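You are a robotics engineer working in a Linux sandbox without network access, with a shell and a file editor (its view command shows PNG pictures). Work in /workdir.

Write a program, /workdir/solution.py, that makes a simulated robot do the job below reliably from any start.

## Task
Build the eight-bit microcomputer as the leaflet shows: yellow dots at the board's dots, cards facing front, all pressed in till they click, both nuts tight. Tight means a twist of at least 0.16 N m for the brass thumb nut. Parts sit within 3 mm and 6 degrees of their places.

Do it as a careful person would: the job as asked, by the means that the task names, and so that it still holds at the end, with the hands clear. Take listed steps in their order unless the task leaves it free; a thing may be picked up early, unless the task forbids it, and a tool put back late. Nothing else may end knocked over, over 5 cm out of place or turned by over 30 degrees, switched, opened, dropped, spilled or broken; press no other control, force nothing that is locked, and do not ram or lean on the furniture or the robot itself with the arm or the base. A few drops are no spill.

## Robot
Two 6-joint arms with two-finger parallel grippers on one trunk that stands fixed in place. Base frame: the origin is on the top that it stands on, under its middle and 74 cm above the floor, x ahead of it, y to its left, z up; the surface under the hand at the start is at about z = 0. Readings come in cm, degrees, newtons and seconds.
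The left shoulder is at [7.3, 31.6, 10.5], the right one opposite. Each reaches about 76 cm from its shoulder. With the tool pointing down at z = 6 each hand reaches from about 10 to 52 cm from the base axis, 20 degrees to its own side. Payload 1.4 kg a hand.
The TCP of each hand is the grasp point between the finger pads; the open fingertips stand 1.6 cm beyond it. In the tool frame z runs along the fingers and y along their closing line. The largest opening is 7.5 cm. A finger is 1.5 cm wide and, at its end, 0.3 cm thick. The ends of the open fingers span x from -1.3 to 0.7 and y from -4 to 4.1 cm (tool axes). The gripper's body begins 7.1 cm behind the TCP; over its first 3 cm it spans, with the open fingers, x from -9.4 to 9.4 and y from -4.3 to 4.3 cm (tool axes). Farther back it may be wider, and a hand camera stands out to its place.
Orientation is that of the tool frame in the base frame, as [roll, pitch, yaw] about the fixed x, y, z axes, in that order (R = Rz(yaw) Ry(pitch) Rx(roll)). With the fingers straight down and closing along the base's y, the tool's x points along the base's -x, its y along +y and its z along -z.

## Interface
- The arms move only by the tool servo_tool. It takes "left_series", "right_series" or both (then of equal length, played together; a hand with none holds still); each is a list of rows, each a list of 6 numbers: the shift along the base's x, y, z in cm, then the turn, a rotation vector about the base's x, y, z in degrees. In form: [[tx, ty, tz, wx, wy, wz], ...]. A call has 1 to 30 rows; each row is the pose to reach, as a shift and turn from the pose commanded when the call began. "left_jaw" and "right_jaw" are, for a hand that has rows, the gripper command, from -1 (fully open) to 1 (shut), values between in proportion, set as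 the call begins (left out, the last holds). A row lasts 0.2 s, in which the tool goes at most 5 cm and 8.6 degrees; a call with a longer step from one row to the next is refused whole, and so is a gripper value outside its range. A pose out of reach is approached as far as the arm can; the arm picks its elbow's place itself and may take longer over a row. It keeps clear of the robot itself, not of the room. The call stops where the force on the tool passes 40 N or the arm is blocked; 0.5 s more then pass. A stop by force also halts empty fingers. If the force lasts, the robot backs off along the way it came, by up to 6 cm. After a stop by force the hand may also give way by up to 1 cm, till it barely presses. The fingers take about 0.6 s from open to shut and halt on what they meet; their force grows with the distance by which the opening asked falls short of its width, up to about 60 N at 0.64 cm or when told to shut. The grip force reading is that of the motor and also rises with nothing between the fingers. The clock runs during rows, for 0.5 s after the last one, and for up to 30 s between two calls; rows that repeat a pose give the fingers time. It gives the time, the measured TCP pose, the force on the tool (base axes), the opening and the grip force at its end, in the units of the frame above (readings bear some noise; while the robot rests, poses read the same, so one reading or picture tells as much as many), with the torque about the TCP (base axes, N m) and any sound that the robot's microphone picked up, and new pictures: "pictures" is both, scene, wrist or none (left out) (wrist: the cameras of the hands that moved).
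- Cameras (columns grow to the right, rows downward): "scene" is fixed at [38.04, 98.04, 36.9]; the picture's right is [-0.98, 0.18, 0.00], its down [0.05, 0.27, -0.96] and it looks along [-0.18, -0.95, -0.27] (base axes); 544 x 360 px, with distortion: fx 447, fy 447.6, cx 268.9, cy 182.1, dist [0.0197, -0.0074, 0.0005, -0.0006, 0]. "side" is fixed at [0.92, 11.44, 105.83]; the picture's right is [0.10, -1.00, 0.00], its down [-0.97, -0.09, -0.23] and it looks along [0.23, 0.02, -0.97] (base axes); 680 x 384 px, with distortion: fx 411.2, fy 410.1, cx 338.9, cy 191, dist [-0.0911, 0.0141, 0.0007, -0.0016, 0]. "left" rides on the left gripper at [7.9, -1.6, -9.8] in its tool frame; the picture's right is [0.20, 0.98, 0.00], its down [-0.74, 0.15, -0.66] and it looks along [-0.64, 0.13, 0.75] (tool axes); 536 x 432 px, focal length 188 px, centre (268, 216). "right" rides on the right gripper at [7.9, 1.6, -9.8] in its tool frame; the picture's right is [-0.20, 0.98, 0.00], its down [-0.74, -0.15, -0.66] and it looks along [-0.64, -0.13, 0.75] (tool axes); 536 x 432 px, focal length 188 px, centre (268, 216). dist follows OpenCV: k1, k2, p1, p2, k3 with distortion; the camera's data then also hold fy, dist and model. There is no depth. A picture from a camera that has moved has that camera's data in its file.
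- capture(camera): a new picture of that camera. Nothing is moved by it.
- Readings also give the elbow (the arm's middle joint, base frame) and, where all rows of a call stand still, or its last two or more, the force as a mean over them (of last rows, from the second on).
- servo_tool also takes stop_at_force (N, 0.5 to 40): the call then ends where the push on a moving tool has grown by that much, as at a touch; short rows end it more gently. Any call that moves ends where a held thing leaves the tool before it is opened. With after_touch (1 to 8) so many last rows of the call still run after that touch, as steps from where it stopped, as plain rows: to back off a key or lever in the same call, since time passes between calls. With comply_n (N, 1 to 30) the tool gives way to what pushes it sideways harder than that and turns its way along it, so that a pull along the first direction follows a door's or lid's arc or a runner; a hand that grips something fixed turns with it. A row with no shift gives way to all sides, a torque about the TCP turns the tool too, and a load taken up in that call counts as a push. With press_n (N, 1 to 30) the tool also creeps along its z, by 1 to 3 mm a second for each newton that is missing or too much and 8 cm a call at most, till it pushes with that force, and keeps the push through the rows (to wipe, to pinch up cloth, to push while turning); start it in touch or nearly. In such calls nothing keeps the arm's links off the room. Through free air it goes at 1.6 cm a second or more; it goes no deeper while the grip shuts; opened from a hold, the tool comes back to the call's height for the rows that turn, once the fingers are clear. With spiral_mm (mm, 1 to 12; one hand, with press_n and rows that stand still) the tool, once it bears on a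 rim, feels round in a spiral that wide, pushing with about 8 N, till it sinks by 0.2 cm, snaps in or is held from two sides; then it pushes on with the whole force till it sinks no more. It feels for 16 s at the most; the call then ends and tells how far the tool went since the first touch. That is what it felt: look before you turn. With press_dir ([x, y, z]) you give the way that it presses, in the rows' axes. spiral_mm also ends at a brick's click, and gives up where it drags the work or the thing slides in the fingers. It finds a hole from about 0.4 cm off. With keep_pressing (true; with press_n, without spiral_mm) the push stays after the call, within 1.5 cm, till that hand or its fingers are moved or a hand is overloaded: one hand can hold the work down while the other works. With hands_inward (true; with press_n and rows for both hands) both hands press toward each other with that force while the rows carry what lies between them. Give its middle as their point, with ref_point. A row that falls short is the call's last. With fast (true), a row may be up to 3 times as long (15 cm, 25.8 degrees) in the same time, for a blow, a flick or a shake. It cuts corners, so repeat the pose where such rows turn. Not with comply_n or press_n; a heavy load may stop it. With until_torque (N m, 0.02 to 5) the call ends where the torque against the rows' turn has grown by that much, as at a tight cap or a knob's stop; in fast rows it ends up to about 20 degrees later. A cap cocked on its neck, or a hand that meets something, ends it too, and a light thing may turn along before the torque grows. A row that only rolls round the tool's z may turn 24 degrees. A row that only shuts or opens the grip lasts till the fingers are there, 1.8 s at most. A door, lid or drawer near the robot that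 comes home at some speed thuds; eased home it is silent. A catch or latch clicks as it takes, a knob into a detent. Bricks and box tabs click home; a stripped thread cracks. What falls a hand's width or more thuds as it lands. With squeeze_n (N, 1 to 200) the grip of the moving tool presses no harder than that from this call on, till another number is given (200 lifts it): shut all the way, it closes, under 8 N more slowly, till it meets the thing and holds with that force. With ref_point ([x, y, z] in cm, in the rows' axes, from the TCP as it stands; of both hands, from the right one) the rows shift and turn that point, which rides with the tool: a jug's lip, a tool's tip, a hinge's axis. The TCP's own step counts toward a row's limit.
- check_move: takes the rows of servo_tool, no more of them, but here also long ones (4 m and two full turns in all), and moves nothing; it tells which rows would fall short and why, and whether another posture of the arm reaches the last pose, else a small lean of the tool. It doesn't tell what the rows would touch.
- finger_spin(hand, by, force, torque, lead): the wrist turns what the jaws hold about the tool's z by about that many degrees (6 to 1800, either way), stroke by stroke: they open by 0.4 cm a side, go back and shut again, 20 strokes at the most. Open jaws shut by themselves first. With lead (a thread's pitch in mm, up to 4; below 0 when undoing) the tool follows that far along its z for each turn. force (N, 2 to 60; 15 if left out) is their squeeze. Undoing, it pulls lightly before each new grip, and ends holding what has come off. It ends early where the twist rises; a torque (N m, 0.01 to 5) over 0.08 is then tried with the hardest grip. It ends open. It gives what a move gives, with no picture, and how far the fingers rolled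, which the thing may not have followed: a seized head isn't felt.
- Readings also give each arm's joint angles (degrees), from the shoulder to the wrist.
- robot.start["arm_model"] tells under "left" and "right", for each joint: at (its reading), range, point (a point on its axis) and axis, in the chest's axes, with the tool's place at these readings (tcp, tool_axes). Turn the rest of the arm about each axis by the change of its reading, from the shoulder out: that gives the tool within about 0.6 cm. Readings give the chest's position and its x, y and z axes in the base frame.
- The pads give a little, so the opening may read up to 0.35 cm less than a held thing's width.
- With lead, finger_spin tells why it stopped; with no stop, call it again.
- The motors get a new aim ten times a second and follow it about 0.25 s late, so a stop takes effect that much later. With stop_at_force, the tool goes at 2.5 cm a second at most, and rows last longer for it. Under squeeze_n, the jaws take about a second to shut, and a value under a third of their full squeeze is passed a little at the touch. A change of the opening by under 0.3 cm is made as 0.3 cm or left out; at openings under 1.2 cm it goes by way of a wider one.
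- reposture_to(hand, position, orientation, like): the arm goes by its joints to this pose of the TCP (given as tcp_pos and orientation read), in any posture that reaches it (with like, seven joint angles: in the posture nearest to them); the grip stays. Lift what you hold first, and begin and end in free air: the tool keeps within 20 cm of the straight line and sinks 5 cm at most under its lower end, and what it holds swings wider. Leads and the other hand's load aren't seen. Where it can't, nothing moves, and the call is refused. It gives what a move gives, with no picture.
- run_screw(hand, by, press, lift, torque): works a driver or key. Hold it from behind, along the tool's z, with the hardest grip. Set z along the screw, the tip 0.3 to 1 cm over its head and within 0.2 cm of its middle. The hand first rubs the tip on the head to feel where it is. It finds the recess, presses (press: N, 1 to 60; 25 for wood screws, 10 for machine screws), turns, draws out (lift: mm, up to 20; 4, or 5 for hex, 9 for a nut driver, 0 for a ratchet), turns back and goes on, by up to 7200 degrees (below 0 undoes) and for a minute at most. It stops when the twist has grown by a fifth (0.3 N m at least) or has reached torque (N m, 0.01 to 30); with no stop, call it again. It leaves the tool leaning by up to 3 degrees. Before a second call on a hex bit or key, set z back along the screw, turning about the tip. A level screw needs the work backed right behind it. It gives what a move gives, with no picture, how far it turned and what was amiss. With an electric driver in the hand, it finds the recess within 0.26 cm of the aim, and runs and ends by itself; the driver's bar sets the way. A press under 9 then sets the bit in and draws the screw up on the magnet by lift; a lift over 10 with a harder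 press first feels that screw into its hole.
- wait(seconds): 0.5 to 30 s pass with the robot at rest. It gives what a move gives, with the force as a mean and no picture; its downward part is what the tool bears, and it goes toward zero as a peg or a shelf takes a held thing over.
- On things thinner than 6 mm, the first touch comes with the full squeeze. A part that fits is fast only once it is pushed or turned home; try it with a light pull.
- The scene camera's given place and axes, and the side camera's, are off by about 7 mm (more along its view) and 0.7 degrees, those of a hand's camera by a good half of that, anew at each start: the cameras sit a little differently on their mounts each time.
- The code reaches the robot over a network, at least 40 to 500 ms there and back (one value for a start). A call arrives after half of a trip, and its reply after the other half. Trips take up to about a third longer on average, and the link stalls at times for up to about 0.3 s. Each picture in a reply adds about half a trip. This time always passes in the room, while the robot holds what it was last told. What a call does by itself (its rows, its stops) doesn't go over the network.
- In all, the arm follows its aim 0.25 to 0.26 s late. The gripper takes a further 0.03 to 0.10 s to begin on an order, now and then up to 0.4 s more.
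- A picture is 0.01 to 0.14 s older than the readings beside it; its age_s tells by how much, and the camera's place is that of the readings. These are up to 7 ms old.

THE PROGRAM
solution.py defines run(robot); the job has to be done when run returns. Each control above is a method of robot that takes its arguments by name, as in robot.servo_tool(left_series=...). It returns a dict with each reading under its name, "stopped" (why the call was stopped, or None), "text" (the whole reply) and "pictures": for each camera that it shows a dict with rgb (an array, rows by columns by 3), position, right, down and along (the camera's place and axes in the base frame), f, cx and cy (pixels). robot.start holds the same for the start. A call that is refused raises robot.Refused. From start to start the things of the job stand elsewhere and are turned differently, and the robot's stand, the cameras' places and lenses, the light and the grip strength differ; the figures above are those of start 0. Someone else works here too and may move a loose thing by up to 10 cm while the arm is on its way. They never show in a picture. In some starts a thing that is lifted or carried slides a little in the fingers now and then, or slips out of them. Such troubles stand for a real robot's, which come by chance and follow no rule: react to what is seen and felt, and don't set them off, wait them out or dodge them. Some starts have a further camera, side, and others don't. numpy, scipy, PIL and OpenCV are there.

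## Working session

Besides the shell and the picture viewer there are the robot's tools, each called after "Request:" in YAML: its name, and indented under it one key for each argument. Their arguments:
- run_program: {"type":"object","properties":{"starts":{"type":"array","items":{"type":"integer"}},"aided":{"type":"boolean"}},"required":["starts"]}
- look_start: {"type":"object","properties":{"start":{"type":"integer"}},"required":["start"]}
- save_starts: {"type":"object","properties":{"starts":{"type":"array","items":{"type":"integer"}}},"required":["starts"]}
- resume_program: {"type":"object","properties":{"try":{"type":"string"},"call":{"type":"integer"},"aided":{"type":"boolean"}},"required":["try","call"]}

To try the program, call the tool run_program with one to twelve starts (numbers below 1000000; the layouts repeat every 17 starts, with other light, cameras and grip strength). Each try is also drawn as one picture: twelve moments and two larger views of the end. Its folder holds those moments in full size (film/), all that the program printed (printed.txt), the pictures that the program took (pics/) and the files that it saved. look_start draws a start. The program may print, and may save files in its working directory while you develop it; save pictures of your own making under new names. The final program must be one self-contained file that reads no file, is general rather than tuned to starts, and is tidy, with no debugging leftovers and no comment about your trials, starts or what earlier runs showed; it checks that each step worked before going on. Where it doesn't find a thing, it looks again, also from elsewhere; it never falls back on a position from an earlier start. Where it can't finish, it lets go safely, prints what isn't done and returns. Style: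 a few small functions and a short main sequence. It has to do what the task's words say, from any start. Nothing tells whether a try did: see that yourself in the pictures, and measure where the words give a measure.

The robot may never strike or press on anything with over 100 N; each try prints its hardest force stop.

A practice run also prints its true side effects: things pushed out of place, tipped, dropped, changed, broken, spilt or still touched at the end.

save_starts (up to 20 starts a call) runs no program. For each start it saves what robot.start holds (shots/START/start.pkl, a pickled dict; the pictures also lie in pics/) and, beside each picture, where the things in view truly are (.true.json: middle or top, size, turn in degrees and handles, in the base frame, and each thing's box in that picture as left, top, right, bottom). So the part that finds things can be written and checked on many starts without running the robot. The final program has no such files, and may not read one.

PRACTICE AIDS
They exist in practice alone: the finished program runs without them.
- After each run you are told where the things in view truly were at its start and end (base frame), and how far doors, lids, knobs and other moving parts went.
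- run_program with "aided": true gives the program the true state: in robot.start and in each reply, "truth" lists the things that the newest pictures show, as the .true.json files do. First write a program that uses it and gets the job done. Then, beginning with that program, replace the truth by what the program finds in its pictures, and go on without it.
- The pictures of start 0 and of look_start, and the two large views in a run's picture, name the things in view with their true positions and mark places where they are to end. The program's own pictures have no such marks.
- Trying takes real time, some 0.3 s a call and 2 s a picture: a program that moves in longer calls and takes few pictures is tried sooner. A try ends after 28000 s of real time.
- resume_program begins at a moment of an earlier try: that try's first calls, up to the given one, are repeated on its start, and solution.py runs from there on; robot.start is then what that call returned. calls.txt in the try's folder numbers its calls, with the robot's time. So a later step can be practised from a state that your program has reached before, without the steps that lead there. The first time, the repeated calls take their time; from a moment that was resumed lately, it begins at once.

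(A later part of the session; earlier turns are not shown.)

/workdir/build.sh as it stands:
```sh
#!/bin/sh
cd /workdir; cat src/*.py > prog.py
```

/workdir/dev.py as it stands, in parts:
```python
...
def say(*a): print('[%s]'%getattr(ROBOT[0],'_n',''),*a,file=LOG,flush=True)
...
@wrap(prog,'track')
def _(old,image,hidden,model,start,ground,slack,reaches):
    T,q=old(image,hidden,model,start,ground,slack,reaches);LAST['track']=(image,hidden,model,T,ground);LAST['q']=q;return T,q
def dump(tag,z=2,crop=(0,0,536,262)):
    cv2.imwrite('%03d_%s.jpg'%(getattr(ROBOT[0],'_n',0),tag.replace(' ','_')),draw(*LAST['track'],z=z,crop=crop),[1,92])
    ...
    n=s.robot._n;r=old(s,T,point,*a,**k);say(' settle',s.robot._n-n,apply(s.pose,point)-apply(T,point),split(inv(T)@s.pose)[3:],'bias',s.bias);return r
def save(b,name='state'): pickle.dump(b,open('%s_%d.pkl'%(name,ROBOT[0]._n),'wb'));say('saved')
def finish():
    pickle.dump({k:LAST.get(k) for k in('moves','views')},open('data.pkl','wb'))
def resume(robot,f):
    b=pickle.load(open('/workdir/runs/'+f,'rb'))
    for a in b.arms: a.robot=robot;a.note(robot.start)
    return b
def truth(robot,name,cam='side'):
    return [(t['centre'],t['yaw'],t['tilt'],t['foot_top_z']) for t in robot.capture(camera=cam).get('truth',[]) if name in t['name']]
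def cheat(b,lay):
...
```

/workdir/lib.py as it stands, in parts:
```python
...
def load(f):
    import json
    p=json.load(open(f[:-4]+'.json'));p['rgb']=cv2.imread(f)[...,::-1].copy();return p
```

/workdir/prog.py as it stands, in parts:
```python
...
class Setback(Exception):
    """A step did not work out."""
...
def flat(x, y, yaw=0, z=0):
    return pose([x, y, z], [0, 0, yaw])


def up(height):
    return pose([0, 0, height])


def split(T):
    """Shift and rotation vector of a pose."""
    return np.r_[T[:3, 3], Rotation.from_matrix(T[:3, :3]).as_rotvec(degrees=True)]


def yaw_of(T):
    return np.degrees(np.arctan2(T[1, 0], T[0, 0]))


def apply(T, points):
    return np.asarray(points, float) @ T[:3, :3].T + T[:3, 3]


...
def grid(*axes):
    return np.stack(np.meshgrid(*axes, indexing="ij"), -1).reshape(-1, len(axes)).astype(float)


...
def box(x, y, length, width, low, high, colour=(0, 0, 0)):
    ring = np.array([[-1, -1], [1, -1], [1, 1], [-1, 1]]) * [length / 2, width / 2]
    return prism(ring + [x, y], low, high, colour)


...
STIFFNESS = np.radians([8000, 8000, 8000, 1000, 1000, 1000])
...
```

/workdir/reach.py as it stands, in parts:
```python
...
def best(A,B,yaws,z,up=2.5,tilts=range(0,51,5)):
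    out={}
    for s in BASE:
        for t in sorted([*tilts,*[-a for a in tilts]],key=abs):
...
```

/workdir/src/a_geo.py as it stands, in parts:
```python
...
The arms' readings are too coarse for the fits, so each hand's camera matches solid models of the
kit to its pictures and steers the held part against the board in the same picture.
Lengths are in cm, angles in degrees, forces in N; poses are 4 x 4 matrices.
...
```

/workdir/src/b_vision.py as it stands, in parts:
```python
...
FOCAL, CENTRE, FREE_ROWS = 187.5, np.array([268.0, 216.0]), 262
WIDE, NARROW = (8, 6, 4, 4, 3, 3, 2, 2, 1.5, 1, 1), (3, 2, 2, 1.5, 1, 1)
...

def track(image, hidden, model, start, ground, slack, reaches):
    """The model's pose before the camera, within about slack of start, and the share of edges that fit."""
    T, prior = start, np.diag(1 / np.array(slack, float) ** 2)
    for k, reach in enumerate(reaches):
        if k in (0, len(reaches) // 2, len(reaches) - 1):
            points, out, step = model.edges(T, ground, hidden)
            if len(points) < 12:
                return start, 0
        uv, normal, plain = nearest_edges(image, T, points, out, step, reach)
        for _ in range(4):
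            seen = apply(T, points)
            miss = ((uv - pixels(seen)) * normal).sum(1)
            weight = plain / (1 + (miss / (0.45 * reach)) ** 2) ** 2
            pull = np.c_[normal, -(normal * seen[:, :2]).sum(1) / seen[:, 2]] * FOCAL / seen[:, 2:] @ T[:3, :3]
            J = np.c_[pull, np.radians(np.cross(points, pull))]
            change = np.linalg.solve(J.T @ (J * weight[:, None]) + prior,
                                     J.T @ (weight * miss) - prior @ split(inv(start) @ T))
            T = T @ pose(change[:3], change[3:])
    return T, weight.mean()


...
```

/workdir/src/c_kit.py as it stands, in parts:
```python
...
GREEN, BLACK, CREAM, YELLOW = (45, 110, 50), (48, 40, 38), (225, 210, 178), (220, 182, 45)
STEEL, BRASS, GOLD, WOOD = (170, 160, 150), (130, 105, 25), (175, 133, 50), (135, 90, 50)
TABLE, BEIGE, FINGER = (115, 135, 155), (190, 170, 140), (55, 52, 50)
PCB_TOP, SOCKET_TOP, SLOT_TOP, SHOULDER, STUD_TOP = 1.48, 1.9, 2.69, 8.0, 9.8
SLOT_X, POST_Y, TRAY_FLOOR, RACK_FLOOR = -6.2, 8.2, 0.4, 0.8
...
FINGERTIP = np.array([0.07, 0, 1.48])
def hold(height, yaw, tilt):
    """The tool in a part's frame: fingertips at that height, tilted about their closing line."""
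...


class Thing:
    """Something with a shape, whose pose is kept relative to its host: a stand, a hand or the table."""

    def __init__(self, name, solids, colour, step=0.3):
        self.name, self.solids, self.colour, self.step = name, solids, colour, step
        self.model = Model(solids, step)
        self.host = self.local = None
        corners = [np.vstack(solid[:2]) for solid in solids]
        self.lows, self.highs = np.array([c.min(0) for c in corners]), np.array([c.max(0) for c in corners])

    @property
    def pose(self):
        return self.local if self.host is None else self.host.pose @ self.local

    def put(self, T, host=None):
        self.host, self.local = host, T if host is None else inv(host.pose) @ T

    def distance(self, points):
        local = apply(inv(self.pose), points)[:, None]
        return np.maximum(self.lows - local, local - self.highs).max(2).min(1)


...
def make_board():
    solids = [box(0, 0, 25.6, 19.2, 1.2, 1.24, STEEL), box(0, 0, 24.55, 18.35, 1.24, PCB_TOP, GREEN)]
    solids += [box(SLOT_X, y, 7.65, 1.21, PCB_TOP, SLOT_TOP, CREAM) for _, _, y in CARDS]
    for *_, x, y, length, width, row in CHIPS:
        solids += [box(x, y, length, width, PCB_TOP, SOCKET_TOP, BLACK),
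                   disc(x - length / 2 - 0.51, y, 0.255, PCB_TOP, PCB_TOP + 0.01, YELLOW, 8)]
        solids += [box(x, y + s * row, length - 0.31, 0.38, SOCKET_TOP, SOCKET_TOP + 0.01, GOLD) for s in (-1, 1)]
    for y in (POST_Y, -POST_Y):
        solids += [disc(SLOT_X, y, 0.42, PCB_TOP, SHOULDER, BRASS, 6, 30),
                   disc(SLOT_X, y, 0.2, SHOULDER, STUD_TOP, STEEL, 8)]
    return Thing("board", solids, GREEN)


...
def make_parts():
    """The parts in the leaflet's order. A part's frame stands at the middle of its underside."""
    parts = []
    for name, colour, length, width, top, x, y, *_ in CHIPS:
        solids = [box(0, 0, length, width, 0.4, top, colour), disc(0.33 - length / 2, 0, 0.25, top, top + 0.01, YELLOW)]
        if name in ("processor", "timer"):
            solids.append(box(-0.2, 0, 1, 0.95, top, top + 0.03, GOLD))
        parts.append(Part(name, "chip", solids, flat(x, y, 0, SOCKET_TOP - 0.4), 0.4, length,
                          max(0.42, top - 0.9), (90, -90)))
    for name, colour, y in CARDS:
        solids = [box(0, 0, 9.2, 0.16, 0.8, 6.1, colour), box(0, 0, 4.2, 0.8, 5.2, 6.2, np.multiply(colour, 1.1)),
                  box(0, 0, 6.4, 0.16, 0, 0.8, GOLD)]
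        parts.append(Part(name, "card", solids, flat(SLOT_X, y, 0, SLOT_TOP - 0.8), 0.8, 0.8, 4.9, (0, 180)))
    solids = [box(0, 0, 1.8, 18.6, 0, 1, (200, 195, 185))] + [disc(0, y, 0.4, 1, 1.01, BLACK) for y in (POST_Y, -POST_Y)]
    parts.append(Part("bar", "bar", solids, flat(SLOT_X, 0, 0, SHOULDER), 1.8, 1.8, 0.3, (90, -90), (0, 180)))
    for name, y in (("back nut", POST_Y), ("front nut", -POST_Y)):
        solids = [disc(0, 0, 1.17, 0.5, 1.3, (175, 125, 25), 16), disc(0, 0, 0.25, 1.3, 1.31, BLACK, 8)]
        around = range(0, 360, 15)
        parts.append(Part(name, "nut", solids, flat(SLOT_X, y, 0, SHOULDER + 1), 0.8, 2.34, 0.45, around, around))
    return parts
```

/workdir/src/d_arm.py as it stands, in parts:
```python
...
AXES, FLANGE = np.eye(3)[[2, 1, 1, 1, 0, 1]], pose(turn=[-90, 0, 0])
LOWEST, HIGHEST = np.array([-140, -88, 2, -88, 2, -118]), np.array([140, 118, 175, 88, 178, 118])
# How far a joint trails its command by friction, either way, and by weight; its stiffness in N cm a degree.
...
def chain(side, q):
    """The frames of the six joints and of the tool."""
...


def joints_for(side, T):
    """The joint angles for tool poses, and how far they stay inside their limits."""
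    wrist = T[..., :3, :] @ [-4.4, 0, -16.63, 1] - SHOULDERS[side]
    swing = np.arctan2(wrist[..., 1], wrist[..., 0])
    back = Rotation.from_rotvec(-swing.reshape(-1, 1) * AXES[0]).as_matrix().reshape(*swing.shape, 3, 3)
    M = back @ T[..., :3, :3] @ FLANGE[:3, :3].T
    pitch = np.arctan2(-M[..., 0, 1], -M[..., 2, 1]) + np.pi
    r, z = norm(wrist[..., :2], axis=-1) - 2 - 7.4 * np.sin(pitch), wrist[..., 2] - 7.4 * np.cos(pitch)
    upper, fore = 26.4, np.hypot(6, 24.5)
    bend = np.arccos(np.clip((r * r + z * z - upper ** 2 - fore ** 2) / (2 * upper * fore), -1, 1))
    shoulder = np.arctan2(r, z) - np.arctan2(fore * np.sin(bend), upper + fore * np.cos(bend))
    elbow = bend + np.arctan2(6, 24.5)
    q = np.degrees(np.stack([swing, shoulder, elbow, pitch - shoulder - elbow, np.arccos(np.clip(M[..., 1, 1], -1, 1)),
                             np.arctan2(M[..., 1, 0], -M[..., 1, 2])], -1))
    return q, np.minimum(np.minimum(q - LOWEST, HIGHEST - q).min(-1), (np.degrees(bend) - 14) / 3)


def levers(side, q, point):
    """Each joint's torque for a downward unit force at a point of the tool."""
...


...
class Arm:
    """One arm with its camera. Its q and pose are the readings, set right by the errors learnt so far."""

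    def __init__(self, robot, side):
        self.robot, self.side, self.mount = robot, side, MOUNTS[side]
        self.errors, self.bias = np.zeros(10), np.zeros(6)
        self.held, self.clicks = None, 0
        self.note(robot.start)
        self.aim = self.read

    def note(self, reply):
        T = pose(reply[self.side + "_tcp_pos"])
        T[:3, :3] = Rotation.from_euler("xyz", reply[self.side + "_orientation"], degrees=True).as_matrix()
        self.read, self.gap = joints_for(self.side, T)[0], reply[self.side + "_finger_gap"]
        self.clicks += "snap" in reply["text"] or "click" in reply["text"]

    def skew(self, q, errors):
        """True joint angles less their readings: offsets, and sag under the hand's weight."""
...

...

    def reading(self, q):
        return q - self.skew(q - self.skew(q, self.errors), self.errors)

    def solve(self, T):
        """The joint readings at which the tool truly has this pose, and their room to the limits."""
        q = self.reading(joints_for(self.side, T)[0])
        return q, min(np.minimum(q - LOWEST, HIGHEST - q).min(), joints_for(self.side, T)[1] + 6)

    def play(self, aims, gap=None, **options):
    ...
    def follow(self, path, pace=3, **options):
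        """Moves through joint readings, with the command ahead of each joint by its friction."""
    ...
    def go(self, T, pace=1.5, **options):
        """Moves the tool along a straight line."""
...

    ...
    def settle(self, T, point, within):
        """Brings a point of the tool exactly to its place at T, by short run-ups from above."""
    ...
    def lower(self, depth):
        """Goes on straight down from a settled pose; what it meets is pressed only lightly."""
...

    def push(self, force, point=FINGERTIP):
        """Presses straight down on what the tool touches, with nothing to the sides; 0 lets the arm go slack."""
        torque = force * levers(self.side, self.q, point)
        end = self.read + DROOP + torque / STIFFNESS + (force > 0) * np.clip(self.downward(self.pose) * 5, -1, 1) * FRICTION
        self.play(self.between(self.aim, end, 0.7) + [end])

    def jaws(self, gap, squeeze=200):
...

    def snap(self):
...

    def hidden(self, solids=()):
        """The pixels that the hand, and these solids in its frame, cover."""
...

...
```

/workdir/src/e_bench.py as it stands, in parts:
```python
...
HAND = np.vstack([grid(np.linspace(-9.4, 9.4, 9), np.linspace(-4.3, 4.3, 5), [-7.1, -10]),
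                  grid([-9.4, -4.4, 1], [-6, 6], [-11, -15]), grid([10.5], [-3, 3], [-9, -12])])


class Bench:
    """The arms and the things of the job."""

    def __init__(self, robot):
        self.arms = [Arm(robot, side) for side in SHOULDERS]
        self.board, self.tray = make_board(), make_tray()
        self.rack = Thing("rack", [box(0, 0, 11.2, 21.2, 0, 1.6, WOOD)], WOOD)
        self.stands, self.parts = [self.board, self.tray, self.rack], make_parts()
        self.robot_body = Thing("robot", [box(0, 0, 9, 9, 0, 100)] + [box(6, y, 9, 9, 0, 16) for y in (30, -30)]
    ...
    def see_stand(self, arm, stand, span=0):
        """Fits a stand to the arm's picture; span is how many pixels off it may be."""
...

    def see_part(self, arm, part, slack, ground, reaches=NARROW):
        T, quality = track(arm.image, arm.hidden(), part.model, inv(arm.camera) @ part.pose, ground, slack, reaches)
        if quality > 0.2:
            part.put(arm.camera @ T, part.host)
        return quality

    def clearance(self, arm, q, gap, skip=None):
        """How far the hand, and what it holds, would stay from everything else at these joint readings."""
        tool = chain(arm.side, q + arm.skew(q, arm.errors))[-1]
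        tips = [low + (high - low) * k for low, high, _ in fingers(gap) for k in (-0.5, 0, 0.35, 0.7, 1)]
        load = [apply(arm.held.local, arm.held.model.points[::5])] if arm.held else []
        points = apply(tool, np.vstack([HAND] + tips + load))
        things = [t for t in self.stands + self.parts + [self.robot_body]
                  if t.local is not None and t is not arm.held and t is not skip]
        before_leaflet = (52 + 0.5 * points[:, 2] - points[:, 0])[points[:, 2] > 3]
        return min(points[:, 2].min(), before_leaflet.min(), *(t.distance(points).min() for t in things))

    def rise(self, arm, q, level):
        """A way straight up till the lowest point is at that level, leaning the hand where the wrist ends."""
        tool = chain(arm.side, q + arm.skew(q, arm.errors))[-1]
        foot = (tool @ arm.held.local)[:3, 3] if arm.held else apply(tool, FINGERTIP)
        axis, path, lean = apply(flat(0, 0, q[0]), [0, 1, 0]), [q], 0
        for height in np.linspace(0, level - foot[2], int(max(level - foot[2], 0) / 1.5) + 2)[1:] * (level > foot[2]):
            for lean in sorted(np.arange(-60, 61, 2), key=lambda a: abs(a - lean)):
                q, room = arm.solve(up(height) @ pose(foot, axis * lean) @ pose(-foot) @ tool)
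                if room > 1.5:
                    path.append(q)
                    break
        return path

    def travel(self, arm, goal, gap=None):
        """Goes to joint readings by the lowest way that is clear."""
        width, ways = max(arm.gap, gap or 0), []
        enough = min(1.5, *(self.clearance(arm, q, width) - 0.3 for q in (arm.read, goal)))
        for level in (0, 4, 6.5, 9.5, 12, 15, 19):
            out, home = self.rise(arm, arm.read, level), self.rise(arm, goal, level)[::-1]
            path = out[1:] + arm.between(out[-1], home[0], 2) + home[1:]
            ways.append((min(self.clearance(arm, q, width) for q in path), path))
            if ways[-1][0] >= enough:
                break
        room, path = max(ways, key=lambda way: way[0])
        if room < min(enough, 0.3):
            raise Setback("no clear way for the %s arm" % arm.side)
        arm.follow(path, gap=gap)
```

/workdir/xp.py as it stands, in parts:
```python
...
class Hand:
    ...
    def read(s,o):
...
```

```bash
cd /workdir
python3 - <<'E'
import re
def sub(f,a,b,n=1):
    s=open(f).read();assert a in s,(f,a);open(f,'w').write(s.replace(a,b) if n==0 else s.replace(a,b,n))
f='src/b_vision.py'
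sub(f,'''def track(image, hidden, model, start, ground, slack, reaches):
    """The model's pose before the camera, within about slack of start, and the share of edges that fit."""
''','''def track(image, hidden, model, start, ground, slack, reaches, pivot=np.eye(4)):
    """The model's pose before the camera and the share of its edges that fit.

    It may leave start by about slack: shifts and turns in the axes of pivot, a frame on the model.
    """
''')
sub(f,'''            pull = np.c_[normal, -(normal * seen[:, :2]).sum(1) / seen[:, 2]] * FOCAL / seen[:, 2:] @ T[:3, :3]
            J = np.c_[pull, np.radians(np.cross(points, pull))]
''','''            pull = np.c_[normal, -(normal * seen[:, :2]).sum(1) / seen[:, 2]] * FOCAL / seen[:, 2:] @ (T @ pivot)[:3, :3]
            J = np.c_[pull, np.radians(np.cross(apply(inv(pivot), points), pull))]
''')
sub(f,'''prior @ split(inv(start) @ T))
            T = T @ pose(change[:3], change[3:])''','''prior @ split(inv(start @ pivot) @ T @ pivot))
            T = T @ pivot @ pose(change[:3], change[3:]) @ inv(pivot)''')
f='src/c_kit.py'
sub(f,'1.48, 1.9, 2.69, 8.0, 9.8','1.4, 1.83, 2.6, 8.0, 9.8')
sub(f,'box(0, 0, 25.6, 19.2, 1.2, 1.24, STEEL), box(0, 0, 24.55, 18.35, 1.24, PCB_TOP, GREEN)','box(0, 0, 25.6, 19.2, 1.14, 1.18, STEEL), box(0, 0, 24.55, 18.35, 1.18, PCB_TOP, GREEN)')
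sub(f,'flat(x, y, 0, SOCKET_TOP - 0.4), 0.4,','flat(x, y, 0, SOCKET_TOP - 0.36), 0.36,')
f='src/d_arm.py'
sub(f,'np.array([-140, -88, 2, -88, 2, -118]), np.array([140, 118, 175, 88, 178, 118])','np.array([-140, -88, 22, -88, 15, -118]), np.array([140, 118, 175, 88, 165, 118])')
sub(f,'"""The joint angles for tool poses, and how far they stay inside their limits."""','"""The joint angles for tool poses."""')
sub(f,'''    q = np.degrees(np.stack([swing, shoulder, elbow, pitch - shoulder - elbow, np.arccos(np.clip(M[..., 1, 1], -1, 1)),
                             np.arctan2(M[..., 1, 0], -M[..., 1, 2])], -1))
    return q, np.minimum(np.minimum(q - LOWEST, HIGHEST - q).min(-1), (np.degrees(bend) - 14) / 3)
''','''    return np.degrees(np.stack([swing, shoulder, elbow, pitch - shoulder - elbow, np.arccos(np.clip(M[..., 1, 1], -1, 1)),
                                np.arctan2(M[..., 1, 0], -M[..., 1, 2])], -1))


def room(q):
    """How far joint angles stay inside their limits."""
    return (np.minimum(q - LOWEST, HIGHEST - q) / [1, 1, 2, 1, 1, 1]).min(-1)
''')
sub(f,'joints_for(self.side, T)[0], reply','joints_for(self.side, T), reply')
sub(f,'''    def reading(self, q):
        return q - self.skew(q - self.skew(q, self.errors), self.errors)

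    def solve(self, T):
        """The joint readings at which the tool truly has this pose, and their room to the limits."""
        q = self.reading(joints_for(self.side, T)[0])
        return q, min(np.minimum(q - LOWEST, HIGHEST - q).min(), joints_for(self.side, T)[1] + 6)
''','''    def tool_at(self, q):
        return chain(self.side, q + self.skew(q, self.errors))[-1]

    def solve(self, T):
        """The joint readings at which the tool truly has this pose."""
        q = joints_for(self.side, T)
        return q - self.skew(q - self.skew(q, self.errors), self.errors)

    def strain(self, T, lift):
        """What it costs to work at these tool poses and lift from them; endless where it can't be done."""
        spare = np.minimum(*(room(joints_for(self.side, up(z) @ T) - self.errors[:6]) for z in (0, lift)))
        return np.where(spare > 3, np.maximum(10 - spare, 0) ** 2 * 0.6, np.inf)
''')
sub(f,'''    @property
    def q(self):
        return self.read + self.skew(self.read, self.errors)

    @property
    def pose(self):
        return chain(self.side, self.q)[-1]
''','''    @property
    def pose(self):
        return self.tool_at(self.read)
''')
sub(f,'levers(self.side, self.q, point)','levers(self.side, self.read, point)')
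sub(f,'Its q and pose are the readings, set right','Its pose is what the readings tell, set right')
for f in('src/d_arm.py',):
    s=open(f).read();s=re.sub(r'(self\.solve\((?:[^()]|\((?:[^()]|\([^()]*\))*\))*\))\[0\]',r'\1',s);open(f,'w').write(s)
f='src/e_bench.py'
sub(f,'chain(arm.side, q + arm.skew(q, arm.errors))[-1]','arm.tool_at(q)',0)
sub(f,'''                q, room = arm.solve(up(height) @ pose(foot, axis * lean) @ pose(-foot) @ tool)
                if room > 1.5:''','''                q = arm.solve(up(height) @ pose(foot, axis * lean) @ pose(-foot) @ tool)
                if room(q) > 1.5:''')
sub(f,'''        room, path = max(ways, key=lambda way: way[0])
        if room < min(enough, 0.3):''','''        clear, path = max(ways, key=lambda way: way[0])
        if clear < min(enough, 0.3):''')
sub(f,'''    def see_part(self, arm, part, slack, ground, reaches=NARROW):
        T, quality = track(arm.image, arm.hidden(), part.model, inv(arm.camera) @ part.pose, ground, slack, reaches)
''','''    def see_part(self, arm, part, slack, ground, reaches=NARROW, pivot=np.eye(4)):
        T, quality = track(arm.image, arm.hidden(), part.model, inv(arm.camera) @ part.pose, ground, slack, reaches, pivot)
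''')
sub(f,'''        """Goes to joint readings by the lowest way that is clear."""
''','''        """Goes to joint readings by the lowest way that is clear, once the other arm is out of the way."""
        for other in self.arms:
            if other is not arm and np.abs(other.read - PARKED[other.side]).max() > 8 and goal is not PARKED[arm.side]:
                self.travel(other, PARKED[other.side])
''')
sub(f,'class Bench:','''PARKED = {"left": np.array([45, -3, 93, 80, 90, 0.0]), "right": np.array([-45, -3, 93, 80, 90, 0.0])}


class Bench:''')
sub(f,'[-9, -12])])\n\n\nPARKED','[-9, -12])])\nPARKED')
sub('dev.py','def _(old,image,hidden,model,start,ground,slack,reaches):\n    T,q=old(image,hidden,model,start,ground,slack,reaches)','def _(old,image,hidden,model,start,ground,*a):\n    T,q=old(image,hidden,model,start,ground,*a)')
E
cat > src/f_skills.py <<'E'
# ---------------------------------------------------------------- picking and placing

TILTS = sorted(range(-45, 46, 5), key=abs)
HAND_OVER = 25


def fits(bench, arm, part, T, grasp):
    """Whether the open hand is clear of everything else with the part at T."""
    q = arm.solve(up(2) @ T @ grasp)
    return bench.clearance(arm, q, part.width + 1.6, part) > 0.3


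def free_spots(bench, part):
    """Poses on the table, between the arms, where a part may be set down."""
    others = [t for t in bench.stands + bench.parts + [bench.robot_body] if t is not part]
    spots = []
    for x, y, yaw in grid(np.arange(14, 45, 3), np.arange(-15, 28, 3), range(0, 1 if part.kind == "nut" else 360, 30)):
        T = flat(x, y, yaw)
        outline = apply(T, part.model.points[::9] * [1, 1, 0] + [0, 0, 0.5])
        if min(t.distance(outline).min() for t in others) > 2.5:
            spots.append(T)
    return np.array(spots).reshape(-1, 4, 4)


def plan(bench, part):
    """The arm and grasp for a part, and where it goes: None for its seat, or a spot to take it anew."""
    spins = np.array([flat(0, 0, turn) for turn in part.turns])
    seats, options = bench.board.pose @ part.seat @ spins, []
    holds = [(arm, hold(part.height, yaw, tilt), abs(tilt) * (0.5 + abs(tilt) / 40))
             for arm in bench.arms for yaw in part.yaws for tilt in TILTS]
    takes = [cost + arm.strain(part.pose @ grasp, 2.5) for arm, grasp, cost in holds]
    gives = [arm.strain(seats @ grasp, part.depth + 1.5).min() for arm, grasp, _ in holds]
    options += [(take + give, arm, grasp, None) for (arm, grasp, _), take, give in zip(holds, takes, gives)]
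    if min(option[0] for option in options) > HAND_OVER and part.kind != "card":
        spots = free_spots(bench, part)
        at = [np.min([arm.strain(spots @ spin @ grasp, 2.5) for spin in spins[::2]], 0) for arm, grasp, _ in holds]
        onward = np.min([cost + give + there for (_, _, cost), give, there in zip(holds, gives, at)], 0)
        onward += 0.1 * norm(spots[:, :2, 3] - part.pose[:2, 3], axis=1)
        for (arm, grasp, _), take, there in zip(holds, takes, at):
            options += [(HAND_OVER + take + (there + onward)[k], arm, grasp, spots[k]) for k in np.argsort(there + onward)[:3]]
    for cost, arm, grasp, spot in sorted((o for o in options if o[0] < np.inf), key=lambda option: option[0]):
        if fits(bench, arm, part, part.pose, grasp) and (spot is None or fits(bench, arm, part, spot, grasp)):
            return arm, grasp, spot
    raise Setback("no arm can bring the %s to its place" % part.name)


def easiest(arm, part, T, lift):
    """Of the ways in which the held part may lie at T, the one that suits the arm best."""
    ways = np.array([T @ flat(0, 0, turn) for turn in part.turns])
    tools = ways @ inv(part.local)
    return flat(0, 0, part.turns[np.argmin(arm.strain(tools, lift) + 0.05 * np.abs(joints_for(arm.side, tools)[:, 5]))])


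def look_at(bench, arm, part, span=0):
    """Takes a picture and fits a part that is at rest, after the stand that it is on."""
    arm.snap()
    if part.host and not bench.see_stand(arm, part.host, span):
        raise Setback("the %s is not where it was" % part.host.name)
    slack = (0.2, 0.1, 0.03, 1, 0.2, 0.5) if part.kind == "card" else (1, 1, 0.03 if part.host else 0.2, 0.3, 0.3, 4)
    if part.kind == "nut":
        slack = slack[:5] + (0.01,)
    quality = bench.see_part(arm, part, slack, part.host.colour if part.host else TABLE, WIDE if span and not part.host else NARROW)
    if quality < 0.2 and part.kind != "card":
        raise Setback("the %s is not where it was" % part.name)


def hover(bench, arm, T, height, gap=None):
    q = arm.solve(T)
    foot = (T @ arm.held.local)[2, 3] if arm.held else apply(T, FINGERTIP)[2]
    bench.travel(arm, bench.rise(arm, q, foot + height)[-1], gap)


def pick(bench, arm, part, grasp):
    hover(bench, arm, part.pose @ grasp, 4, min(part.width + 1.8, 7.5))
    look_at(bench, arm, part, 24)
    arm.go(up(1.6) @ part.pose @ grasp)
    look_at(bench, arm, part)
    arm.settle(part.pose @ grasp, FINGERTIP, 0.07)
    look_at(bench, arm, part)
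    arm.push(0)
    arm.jaws(0, 30 if part.kind == "chip" else 60)
    if abs(arm.gap - part.width) > 0.3:
        arm.jaws(min(part.width + 1.8, 7.5))
        arm.go(up(3) @ arm.pose)
        raise Setback("the fingers missed the %s" % part.name)
    off = split(inv(part.pose @ grasp) @ arm.pose) * [1, 0, 1, 0, 1, 0]
    part.put(arm.pose @ inv(grasp @ pose(off[:3], off[3:])), arm)
    arm.held = part
    arm.go(up(1.5) @ arm.pose, 1)


def let_go(arm, part, host):
    arm.push(0)
    arm.jaws(min(part.width + 1.2, 7.5))
    part.put(part.pose, host)
    arm.held = None
    arm.go(up(part.top - part.height + 0.8) @ arm.pose, 1)


def set_down(bench, arm, part, spot):
    T = spot @ easiest(arm, part, spot, 2.5) @ inv(part.local)
    hover(bench, arm, T, 2.5)
    arm.settle(up(0.5) @ T, part.local[:3, 3], 0.2)
    arm.lower(1)
    let_go(arm, part, None)
    part.put(flat(*part.pose[:2, 3], yaw_of(part.pose)))


def fetch(bench, part):
    """Gets a part into a hand that can fit it, by way of the table if need be."""
    for _ in range(3):
        arm, grasp, spot = plan(bench, part)
        pick(bench, arm, part, grasp)
        if spot is None:
            return arm
        set_down(bench, arm, part, spot)
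    raise Setback("the %s can't be handed over" % part.name)


E
./build.sh; cat > solution.py <<'E'
import sys; sys.path.insert(0,'/workdir')
from dev import *
def run(robot):
  try:
    b=resume(robot,'013_start4/state_54.pkl');P=b.board.pose;b.board.__dict__.update({k:v for k,v in make_board().__dict__.items() if k not in('host','local')});b.parts[7].local=flat(-6.2,5.2,0,1.8)
    R=b.arms[1];b.travel(R,R.solve(pose([28,-12,16],[0,175,0])));R.snap();b.see_stand(R,b.board,48);b.see_stand(R,b.tray,48)
    nut=b.parts[14];t=time.time();say(plan(b,nut),time.time()-t)
    a=fetch(b,nut);pt=nut.local[:3,3];spin=easiest(a,nut,b.board.pose@nut.seat,2.3);goal=lambda:b.board.pose@nut.seat@spin
    def look(t,s=0): a.snap();b.see_stand(a,b.board,s);say(t,'rel',split(inv(goal())@nut.pose),truth(robot,'nut','left'))
    hover(b,a,goal()@inv(nut.local),2.5);look('hover',24);b.see_part(a,nut,(.1,.02,.1,.1,1,.1),GREEN,NARROW,inv(nut.local))
    a.settle(up(1.3)@goal()@inv(nut.local),pt,.06);look('over');save(b)
    a.settle(up(1.3)@goal()@inv(nut.local),pt,.05)
    for i in range(5):
        a.lower(.25);say('   ',i,'rel',split(inv(goal())@nut.pose),a.F)
    look('lowered');save(b)
  finally: finish()
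E
```

```text
(no output)
```

Request:
resume_program:
  try: "013_start4"
  call: 54
  aided: true

```text
start 4: the program crashed; ended at 145 s after 11 calls; force stops 1, the hardest at 40 N; side effects: none; picture: runs/014_start4/film.png
truly, at the start (base frame, cm): green main board middle [29.9, 17.7, 4.9], turned -83.0 degrees; hold-down bar middle [46.4, 16.1, 0.5], turned -11.0 degrees; white processor chip middle [36.3, -8.7, 0.8], turned -88.0 degrees; black memory chip middle [26.9, -15.8, 0.8], turned -88.0 degrees; black memory chip middle [31.5, -8.5, 0.8], turned -88.0 degrees; grey window chip middle [21.9, -8.8, 0.8], turned -88.0 degrees; purple timer chip middle [31.7, -15.7, 0.8], turned -88.0 degrees; silver clock module middle [36.5, -16.1, 0.9], turned -88.0 degrees; blue relay middle [22.1, -16.0, 1.3], turned -88.0 degrees; red circuit card middle [41.2, 44.2, 3.9], turned -82.0 degrees; yellow circuit card middle [32.9, 42.9, 3.9], turned -82.0 degrees; blue circuit card middle [49.5, 45.4, 3.9], turned -82.0 degrees; white circuit card middle [45.4, 44.8, 3.9], turned -82.0 degrees; black circuit card middle [37.1, 43.5, 3.9], turned -82.0 degrees; brass thumb nut middle [41.3, -15.1, 1.1], turned -88.0 degrees; brass thumb nut middle [41.0, -7.9, 1.1], turned -88.0 degrees
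truly, at the end (base frame, cm): green main board middle [24.6, 14.0, 4.9], turned -76.0 degrees; hold-down bar middle [46.4, 16.1, 0.5], turned -11.0 degrees; white processor chip middle [36.3, -8.7, 0.8], turned -88.0 degrees; black memory chip middle [26.9, -15.8, 0.8], turned -88.0 degrees; black memory chip middle [31.5, -8.5, 0.8], turned -88.0 degrees; grey window chip middle [21.9, -8.8, 0.8], turned -88.0 degrees; purple timer chip middle [31.7, -15.7, 0.8], turned -88.0 degrees; silver clock module middle [36.5, -16.1, 0.9], turned -88.0 degrees; blue relay middle [22.1, -16.0, 1.3], turned -88.0 degrees; red circuit card middle [22.6, 41.4, 0.4], turned -49.0 degrees; yellow circuit card middle [32.2, 50.7, 3.9], turned -101.0 degrees; blue circuit card middle [48.6, 47.4, 3.9], turned -101.0 degrees; white circuit card middle [44.5, 48.2, 3.9], turned -101.0 degrees; black circuit card middle [36.3, 49.9, 3.9], turned -101.0 degrees; brass thumb nut middle [41.3, -15.1, 1.1], turned -88.0 degrees; brass thumb nut middle [41.0, -7.9, 1.1], turned -88.0 degrees
Traceback (most recent call last):
  File "solution.py", line 8, in run
    a=fetch(b,nut);pt=nut.local[:3,3];spin=easiest(a,nut,b.board.pose@nut.seat,2.3);goal=lambda:b.board.pose@nut.seat@spin
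  File "/workdir/prog.py", line 729, in fetch
    pick(bench, arm, part, grasp)
    ~~~~^^^^^^^^^^^^^^^^^^^^^^^^^
  File "/workdir/prog.py", line 690, in pick
    hover(bench, arm, part.pose @ grasp, 4, min(part.width + 1.8, 7.5))
    ~~~~~^^^^^^^^^^^^^^^^^^^^^^^^^^^^^^^^^^^^^^^^^^^^^^^^^^^^^^^^^^^^^^
  File "/workdir/prog.py", line 686, in hover
    bench.travel(arm, bench.rise(arm, q, foot + height)[-1], gap)
    ~~~~~~~~~~~~^^^^^^^^^^^^^^^^^^^^^^^^^^^^^^^^^^^^^^^^^^^^^^^^^
  File "/workdir/prog.py", line 614, in travel
    arm.follow(path, gap=gap)
    ~~~~~~~~~~^^^^^^^^^^^^^^^
  File "/workdir/prog.py", line 438, in follow
    self.play(aims[1:] + aims[-1:], **options)
    ~~~~~~~~~^^^^^^^^^^^^^^^^^^^^^^^^^^^^^^^^^
  File "/workdir/prog.py", line 415, in play
    raise Setback("the %s arm was stopped: %s" % (self.side, reply["stopped"]))
prog.Setback: the left arm was stopped: stopped in row 11 (left hand): the force on the tool passed its limit at 40 N (the readings are from after the stop); the commanded pose is now the measured one
```

```bash
cd /workdir/runs/014_start4; cat log.txt | cut -c1-200; ls *.jpg | tr '\n' ' '; head -3 calls.txt
```

```text
[2]   !! None ['left hand out of reach, approached as far as the arm can: row 12 (row 12: joint 6 at its end (1 is at the shoulder); short by 0.5 cm and 5.0 degrees)']
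[7]  see board (48,) q 0.08 [ 0.  0. -0. -0.  0.  0.]
[7]  see tray (48,) q 0.45 [ 0.15 -0.81  0.04  0.04  0.12 -2.23]
[7] (<prog.Arm object at 0x7fed4c3fd400>, array([[-0.25,  0.97, -0.04,  0.08],
       [ 0.95,  0.26,  0.17, -0.31],
       [ 0.17,  0.  , -0.98,  1.95],
       [ 0.  ,  0.  ,  0.  ,  1.  ]]), None) 0.2425520420074463
[10]   !! None ['left hand out of reach, approached as far as the arm can: row 16 (row 16: joint 6 at its end (1 is at the shoulder); short by 0.6 cm and 3.0 degrees)']
[11]   !! None ['left hand out of reach, approached as far as the arm can: row 2 (row 2: joint 6 at its end (1 is at the shoulder); short by 1.1 cm and 3.0 degrees)']
[12]   !! stopped in row 11 (left hand): the force on the tool passed its limit at 40 N (the readings are from after the stop); the commanded pose is now the measured one ['stops so far: 1, the hardes
007_board.jpg 007_tray.jpg 1 1.1 s reposture_to
2 3.1 s servo_tool
3 7.2 s servo_tool
```

```bash
cd /workdir; python3 - <<'E'
s=open('dev.py').read()
s=s.replace("pickle.dump(b,open('%s_%d.pkl'%(name,ROBOT[0]._n),'wb'));say('saved')","n=ROBOT[0]._n-1+N[0];pickle.dump(b,open('%s_%d.pkl'%(name,n),'wb'));say('saved',n)")
s=s.replace("    b=pickle.load(open('/workdir/runs/'+f,'rb'))\n","    b=pickle.load(open('/workdir/runs/'+f,'rb'));N[0]=int(f[:-4].split('_')[-1])\n")
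open('dev.py','w').write(s)
E
cp runs/013_start4/state_54.pkl runs/013_start4/state_99.pkl; sed -i 's/state_54/state_99/' solution.py
```

```text
(no output)
```

Request:
resume_program:
  try: "013_start4"
  call: 99
  aided: true

```text
start 4: the program ran to its end; ended at 282 s after 38 calls; force stops 0; side effects: eb nut1 is still touched; picture: runs/015_start4/film.png
truly, at the start (base frame, cm): green main board middle [29.9, 17.7, 4.9], turned -83.0 degrees; hold-down bar middle [46.4, 16.1, 0.5], turned -11.0 degrees; white processor chip middle [36.3, -8.7, 0.8], turned -88.0 degrees; black memory chip middle [26.9, -15.8, 0.8], turned -88.0 degrees; black memory chip middle [31.5, -8.5, 0.8], turned -88.0 degrees; grey window chip middle [21.9, -8.8, 0.8], turned -88.0 degrees; purple timer chip middle [31.7, -15.7, 0.8], turned -88.0 degrees; silver clock module middle [36.5, -16.1, 0.9], turned -88.0 degrees; blue relay middle [22.1, -16.0, 1.3], turned -88.0 degrees; red circuit card middle [41.2, 44.2, 3.9], turned -82.0 degrees; yellow circuit card middle [32.9, 42.9, 3.9], turned -82.0 degrees; blue circuit card middle [49.5, 45.4, 3.9], turned -82.0 degrees; white circuit card middle [45.4, 44.8, 3.9], turned -82.0 degrees; black circuit card middle [37.1, 43.5, 3.9], turned -82.0 degrees; brass thumb nut middle [41.3, -15.1, 1.1], turned -88.0 degrees; brass thumb nut middle [41.0, -7.9, 1.1], turned -88.0 degrees
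truly, at the end (base frame, cm): green main board middle [29.8, 17.8, 4.9], turned -83.0 degrees; hold-down bar middle [29.1, 23.9, 8.5], turned -83.0 degrees; white processor chip middle [36.3, -8.7, 0.8], turned -88.0 degrees; black memory chip middle [26.9, -15.8, 0.8], turned -88.0 degrees; black memory chip middle [31.5, -8.5, 0.8], turned -88.0 degrees; grey window chip middle [21.9, -8.8, 0.8], turned -88.0 degrees; purple timer chip middle [31.7, -15.6, 0.8], turned -88.0 degrees; silver clock module middle [36.5, -16.1, 0.9], turned -88.0 degrees; blue relay middle [22.1, -16.0, 1.3], turned -88.0 degrees; red circuit card middle [34.2, 24.6, 4.9], turned -82.0 degrees; yellow circuit card middle [32.9, 42.9, 3.9], turned -82.0 degrees; blue circuit card middle [49.5, 45.4, 3.9], turned -82.0 degrees; white circuit card middle [45.4, 44.8, 3.9], turned -82.0 degrees; black circuit card middle [37.1, 43.5, 3.9], turned -82.0 degrees; brass thumb nut middle [41.3, -15.1, 1.1], turned -88.0 degrees; brass thumb nut middle [20.9, 22.9, 10.1], turned -173.0 degrees
```

```bash
cd /workdir/runs/015_start4; cat log.txt | cut -c1-200; ls *.jpg | tr '\n' ' '
```

```text
[5]  see board (48,) q 0.50 [ 0.7  -0.48  0.09  0.35 -0.2  -2.05]
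[5]  see tray (48,) q 0.45 [ 0.68 -0.62  0.22 -0.12  0.09 -1.55]
[5] (<prog.Arm object at 0x7fe4f2cd1e80>, array([[-0.25,  0.97, -0.07,  0.12],
       [ 0.93,  0.26,  0.25, -0.44],
       [ 0.26,  0.  , -0.97,  1.94],
       [ 0.  ,  0.  ,  0.  ,  1.  ]]), None) 0.25586843490600586
[11]  see tray (24,) q 0.55 [ 0.16  0.1   0.12 -0.2   0.77  0.08]
[11]  see front nut q 0.42 [ 0.11  0.04 -0.    0.01  0.   -0.  ]
[13]  see tray (0,) q 0.48 [-0.16  0.1  -0.01 -0.72 -0.69  0.25]
[13]  see front nut q 0.42 [ 0.01  0.   -0.    0.01 -0.    0.  ]
[15]  settle 2 [-0.    0.05  0.09] [-0.09  0.17  0.06] bias [-0.36 -0.14  0.53  0.12 -0.5  -0.17]
[16]  see tray (0,) q 0.47 [ 0.05  0.    0.19 -1.41 -0.86  0.01]
[16]  see front nut q 0.32 [ 0.11 -0.09 -0.    0.   -0.    0.  ]
[24]  see board (24,) q 0.52 [ 0.08  0.2   0.15  0.1  -0.28  0.33]
[25] hover rel [-0.05 -0.33  2.64 -0.77  0.87  0.24] [([41.3, -15.1, 1.1], -88.0, 0, [0.4, 1.7]), ([21.0, 23.1, 12.2], -172.0, 2, [11.5, 12.9])]
[25]  see front nut q 0.17 [-0.  0.  0. -0.  0. -0.]
[28]  settle 3 [-0.02  0.01 -0.05] [-0.08  0.03 -0.11] bias [-0.17  0.42  0.55 -0.08  0.36 -0.08]
[29]  see board (0,) q 0.53 [-0.02 -0.06 -0.05  0.13  0.03 -0.14]
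[30] over rel [-0.06  0.02  1.31  0.09 -0.22  0.22] [([41.3, -15.1, 1.1], -88.0, 0, [0.4, 1.7]), ([21.0, 22.8, 10.8], -172.0, 3, [10.1, 11.5])]
[30] saved 128
[32]  settle 2 [ 0.02  0.   -0.01] [-0.08 -0.19  0.1 ] bias [0.09 0.58 0.48 0.12 0.32 0.33]
[33]     0 rel [-0.03 -0.02  1.01 -0.14  0.12 -0.26] [ 1.1 -0.5  2.4]
[34]     1 rel [-0.05 -0.01  0.9  -0.19  0.3  -0.21] [ 1.9 -1.   3.2]
[35]     2 rel [-0.06 -0.12  0.64 -0.39  0.24 -0.2 ] [ 2.7 -1.4  3.4]
[36]     3 rel [-0.06 -0.11  0.63 -0.32  0.37 -0.18] [2.7 0.8 7.1]
[37]     4 rel [-0.06 -0.1   0.63 -0.28  0.58 -0.12] [ 1.   1.8 10.2]
[38]  see board (0,) q 0.54 [-0.01  0.03  0.02  0.14  0.1  -0.24]
[39] lowered rel [-0.02 -0.07  0.62 -0.18  0.44  0.12] [([41.3, -15.1, 1.1], -88.0, 0, [0.4, 1.7]), ([20.9, 22.9, 10.1], -173.0, 0, [9.5, 10.8])]
[39] saved 137
005_board.jpg 005_tray.jpg 011_front_nut.jpg 011_tray.jpg 013_front_nut.jpg 013_tray.jpg 016_front_nut.jpg 016_tray.jpg 024_board.jpg 025_front_nut.jpg 029_board.jpg 038_board.jpg 
```

```bash
cd /workdir; cat > solution.py <<'E'
import sys; sys.path.insert(0,'/workdir')
from dev import *
def run(robot):
  try:
    b=resume(robot,'015_start4/state_137.pkl');a=b.arms[0];nut=a.held
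    def tr():
        T=robot.capture(camera='left');a.image=T['pictures']['left']['rgb'].astype(np.float32);b.see_stand(a,b.board)
        return [(t['centre'],t['yaw'],t['tilt'],t['foot_top_z']) for t in T['truth'] if ('nut' in t['name'] and t['centre'][2]>5) or 'main' in t['name']]
    def turn(deg,F=0):
        P=b.board.pose@nut.seat;T=a.pose;qs=[]
        for k in np.linspace(0,deg,int(abs(deg)/6)+2)[1:]:
            q=a.solve(P@flat(0,0,-k)@inv(P)@T)
            if room(q)<3: break
            qs.append(q+F*levers(a.side,q,FINGERTIP)/STIFFNESS)
        if qs: a.follow(qs)
        got=split(inv(P)@a.pose@inv(T)@P);say('turn',deg,len(qs),got,'F',a.F,'M',a.M,'lag',a.aim-a.read,'gap',a.gap);return len(qs)
    a.push(0)
    for i in range(3):
        n=turn(50,3);say(tr())
        if n<8: break
    a.push(0);a.jaws(3.6);a.held=None;nut.put(b.board.pose@nut.seat@up(.4),b.board);say(tr());a.go(up(1.8)@a.pose)
    G=hold(.6,0,0);P=lambda y:b.board.pose@nut.seat@flat(0,0,y)@G
    ys=np.arange(0,360,5);ok=np.array([room(a.solve(P(y)))>5 for y in ys]);y0=ys[ok&~np.roll(ok,-1)][0];say('start yaw',y0,ok.sum()*5)
    hover(b,a,P(y0),1.8);save(b)
    for s in range(5):
        tr();a.settle(P(y0),FINGERTIP,.1);a.push(0);a.jaws(0,20);say('grip',a.gap,a.ff,split(inv(P(y0))@a.pose))
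        for i in range(2):
            turn(100);say(tr())
        a.push(0);a.jaws(3.6);a.follow([a.solve(P(y)) for y in np.linspace(y0-190,y0,30)]);save(b)
  finally: finish()
E
```

```text
(no output)
```

Request:
resume_program:
  try: "015_start4"
  call: 137
  aided: true

```text
start 4: the program ran to its end; ended at 539 s after 86 calls; force stops 0; side effects: none; picture: runs/016_start4/film.png
truly, at the start (base frame, cm): green main board middle [29.9, 17.7, 4.9], turned -83.0 degrees; hold-down bar middle [46.4, 16.1, 0.5], turned -11.0 degrees; white processor chip middle [36.3, -8.7, 0.8], turned -88.0 degrees; black memory chip middle [26.9, -15.8, 0.8], turned -88.0 degrees; black memory chip middle [31.5, -8.5, 0.8], turned -88.0 degrees; grey window chip middle [21.9, -8.8, 0.8], turned -88.0 degrees; purple timer chip middle [31.7, -15.7, 0.8], turned -88.0 degrees; silver clock module middle [36.5, -16.1, 0.9], turned -88.0 degrees; blue relay middle [22.1, -16.0, 1.3], turned -88.0 degrees; red circuit card middle [41.2, 44.2, 3.9], turned -82.0 degrees; yellow circuit card middle [32.9, 42.9, 3.9], turned -82.0 degrees; blue circuit card middle [49.5, 45.4, 3.9], turned -82.0 degrees; white circuit card middle [45.4, 44.8, 3.9], turned -82.0 degrees; black circuit card middle [37.1, 43.5, 3.9], turned -82.0 degrees; brass thumb nut middle [41.3, -15.1, 1.1], turned -88.0 degrees; brass thumb nut middle [41.0, -7.9, 1.1], turned -88.0 degrees
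truly, at the end (base frame, cm): green main board middle [29.8, 17.8, 4.9], turned -83.0 degrees; hold-down bar middle [29.1, 23.9, 8.5], turned -83.0 degrees; white processor chip middle [36.3, -8.7, 0.8], turned -88.0 degrees; black memory chip middle [26.9, -15.8, 0.8], turned -88.0 degrees; black memory chip middle [31.5, -8.5, 0.8], turned -88.0 degrees; grey window chip middle [21.9, -8.8, 0.8], turned -88.0 degrees; purple timer chip middle [31.7, -15.6, 0.8], turned -88.0 degrees; silver clock module middle [36.5, -16.1, 0.9], turned -88.0 degrees; blue relay middle [22.1, -16.0, 1.3], turned -88.0 degrees; red circuit card middle [34.2, 24.6, 4.9], turned -82.0 degrees; yellow circuit card middle [32.9, 42.9, 3.9], turned -82.0 degrees; blue circuit card middle [49.5, 45.4, 3.9], turned -82.0 degrees; white circuit card middle [45.4, 44.8, 3.9], turned -82.0 degrees; black circuit card middle [37.1, 43.5, 3.9], turned -82.0 degrees; brass thumb nut middle [41.3, -15.1, 1.1], turned -88.0 degrees; brass thumb nut middle [20.9, 22.9, 9.9], turned -174.0 degrees
```

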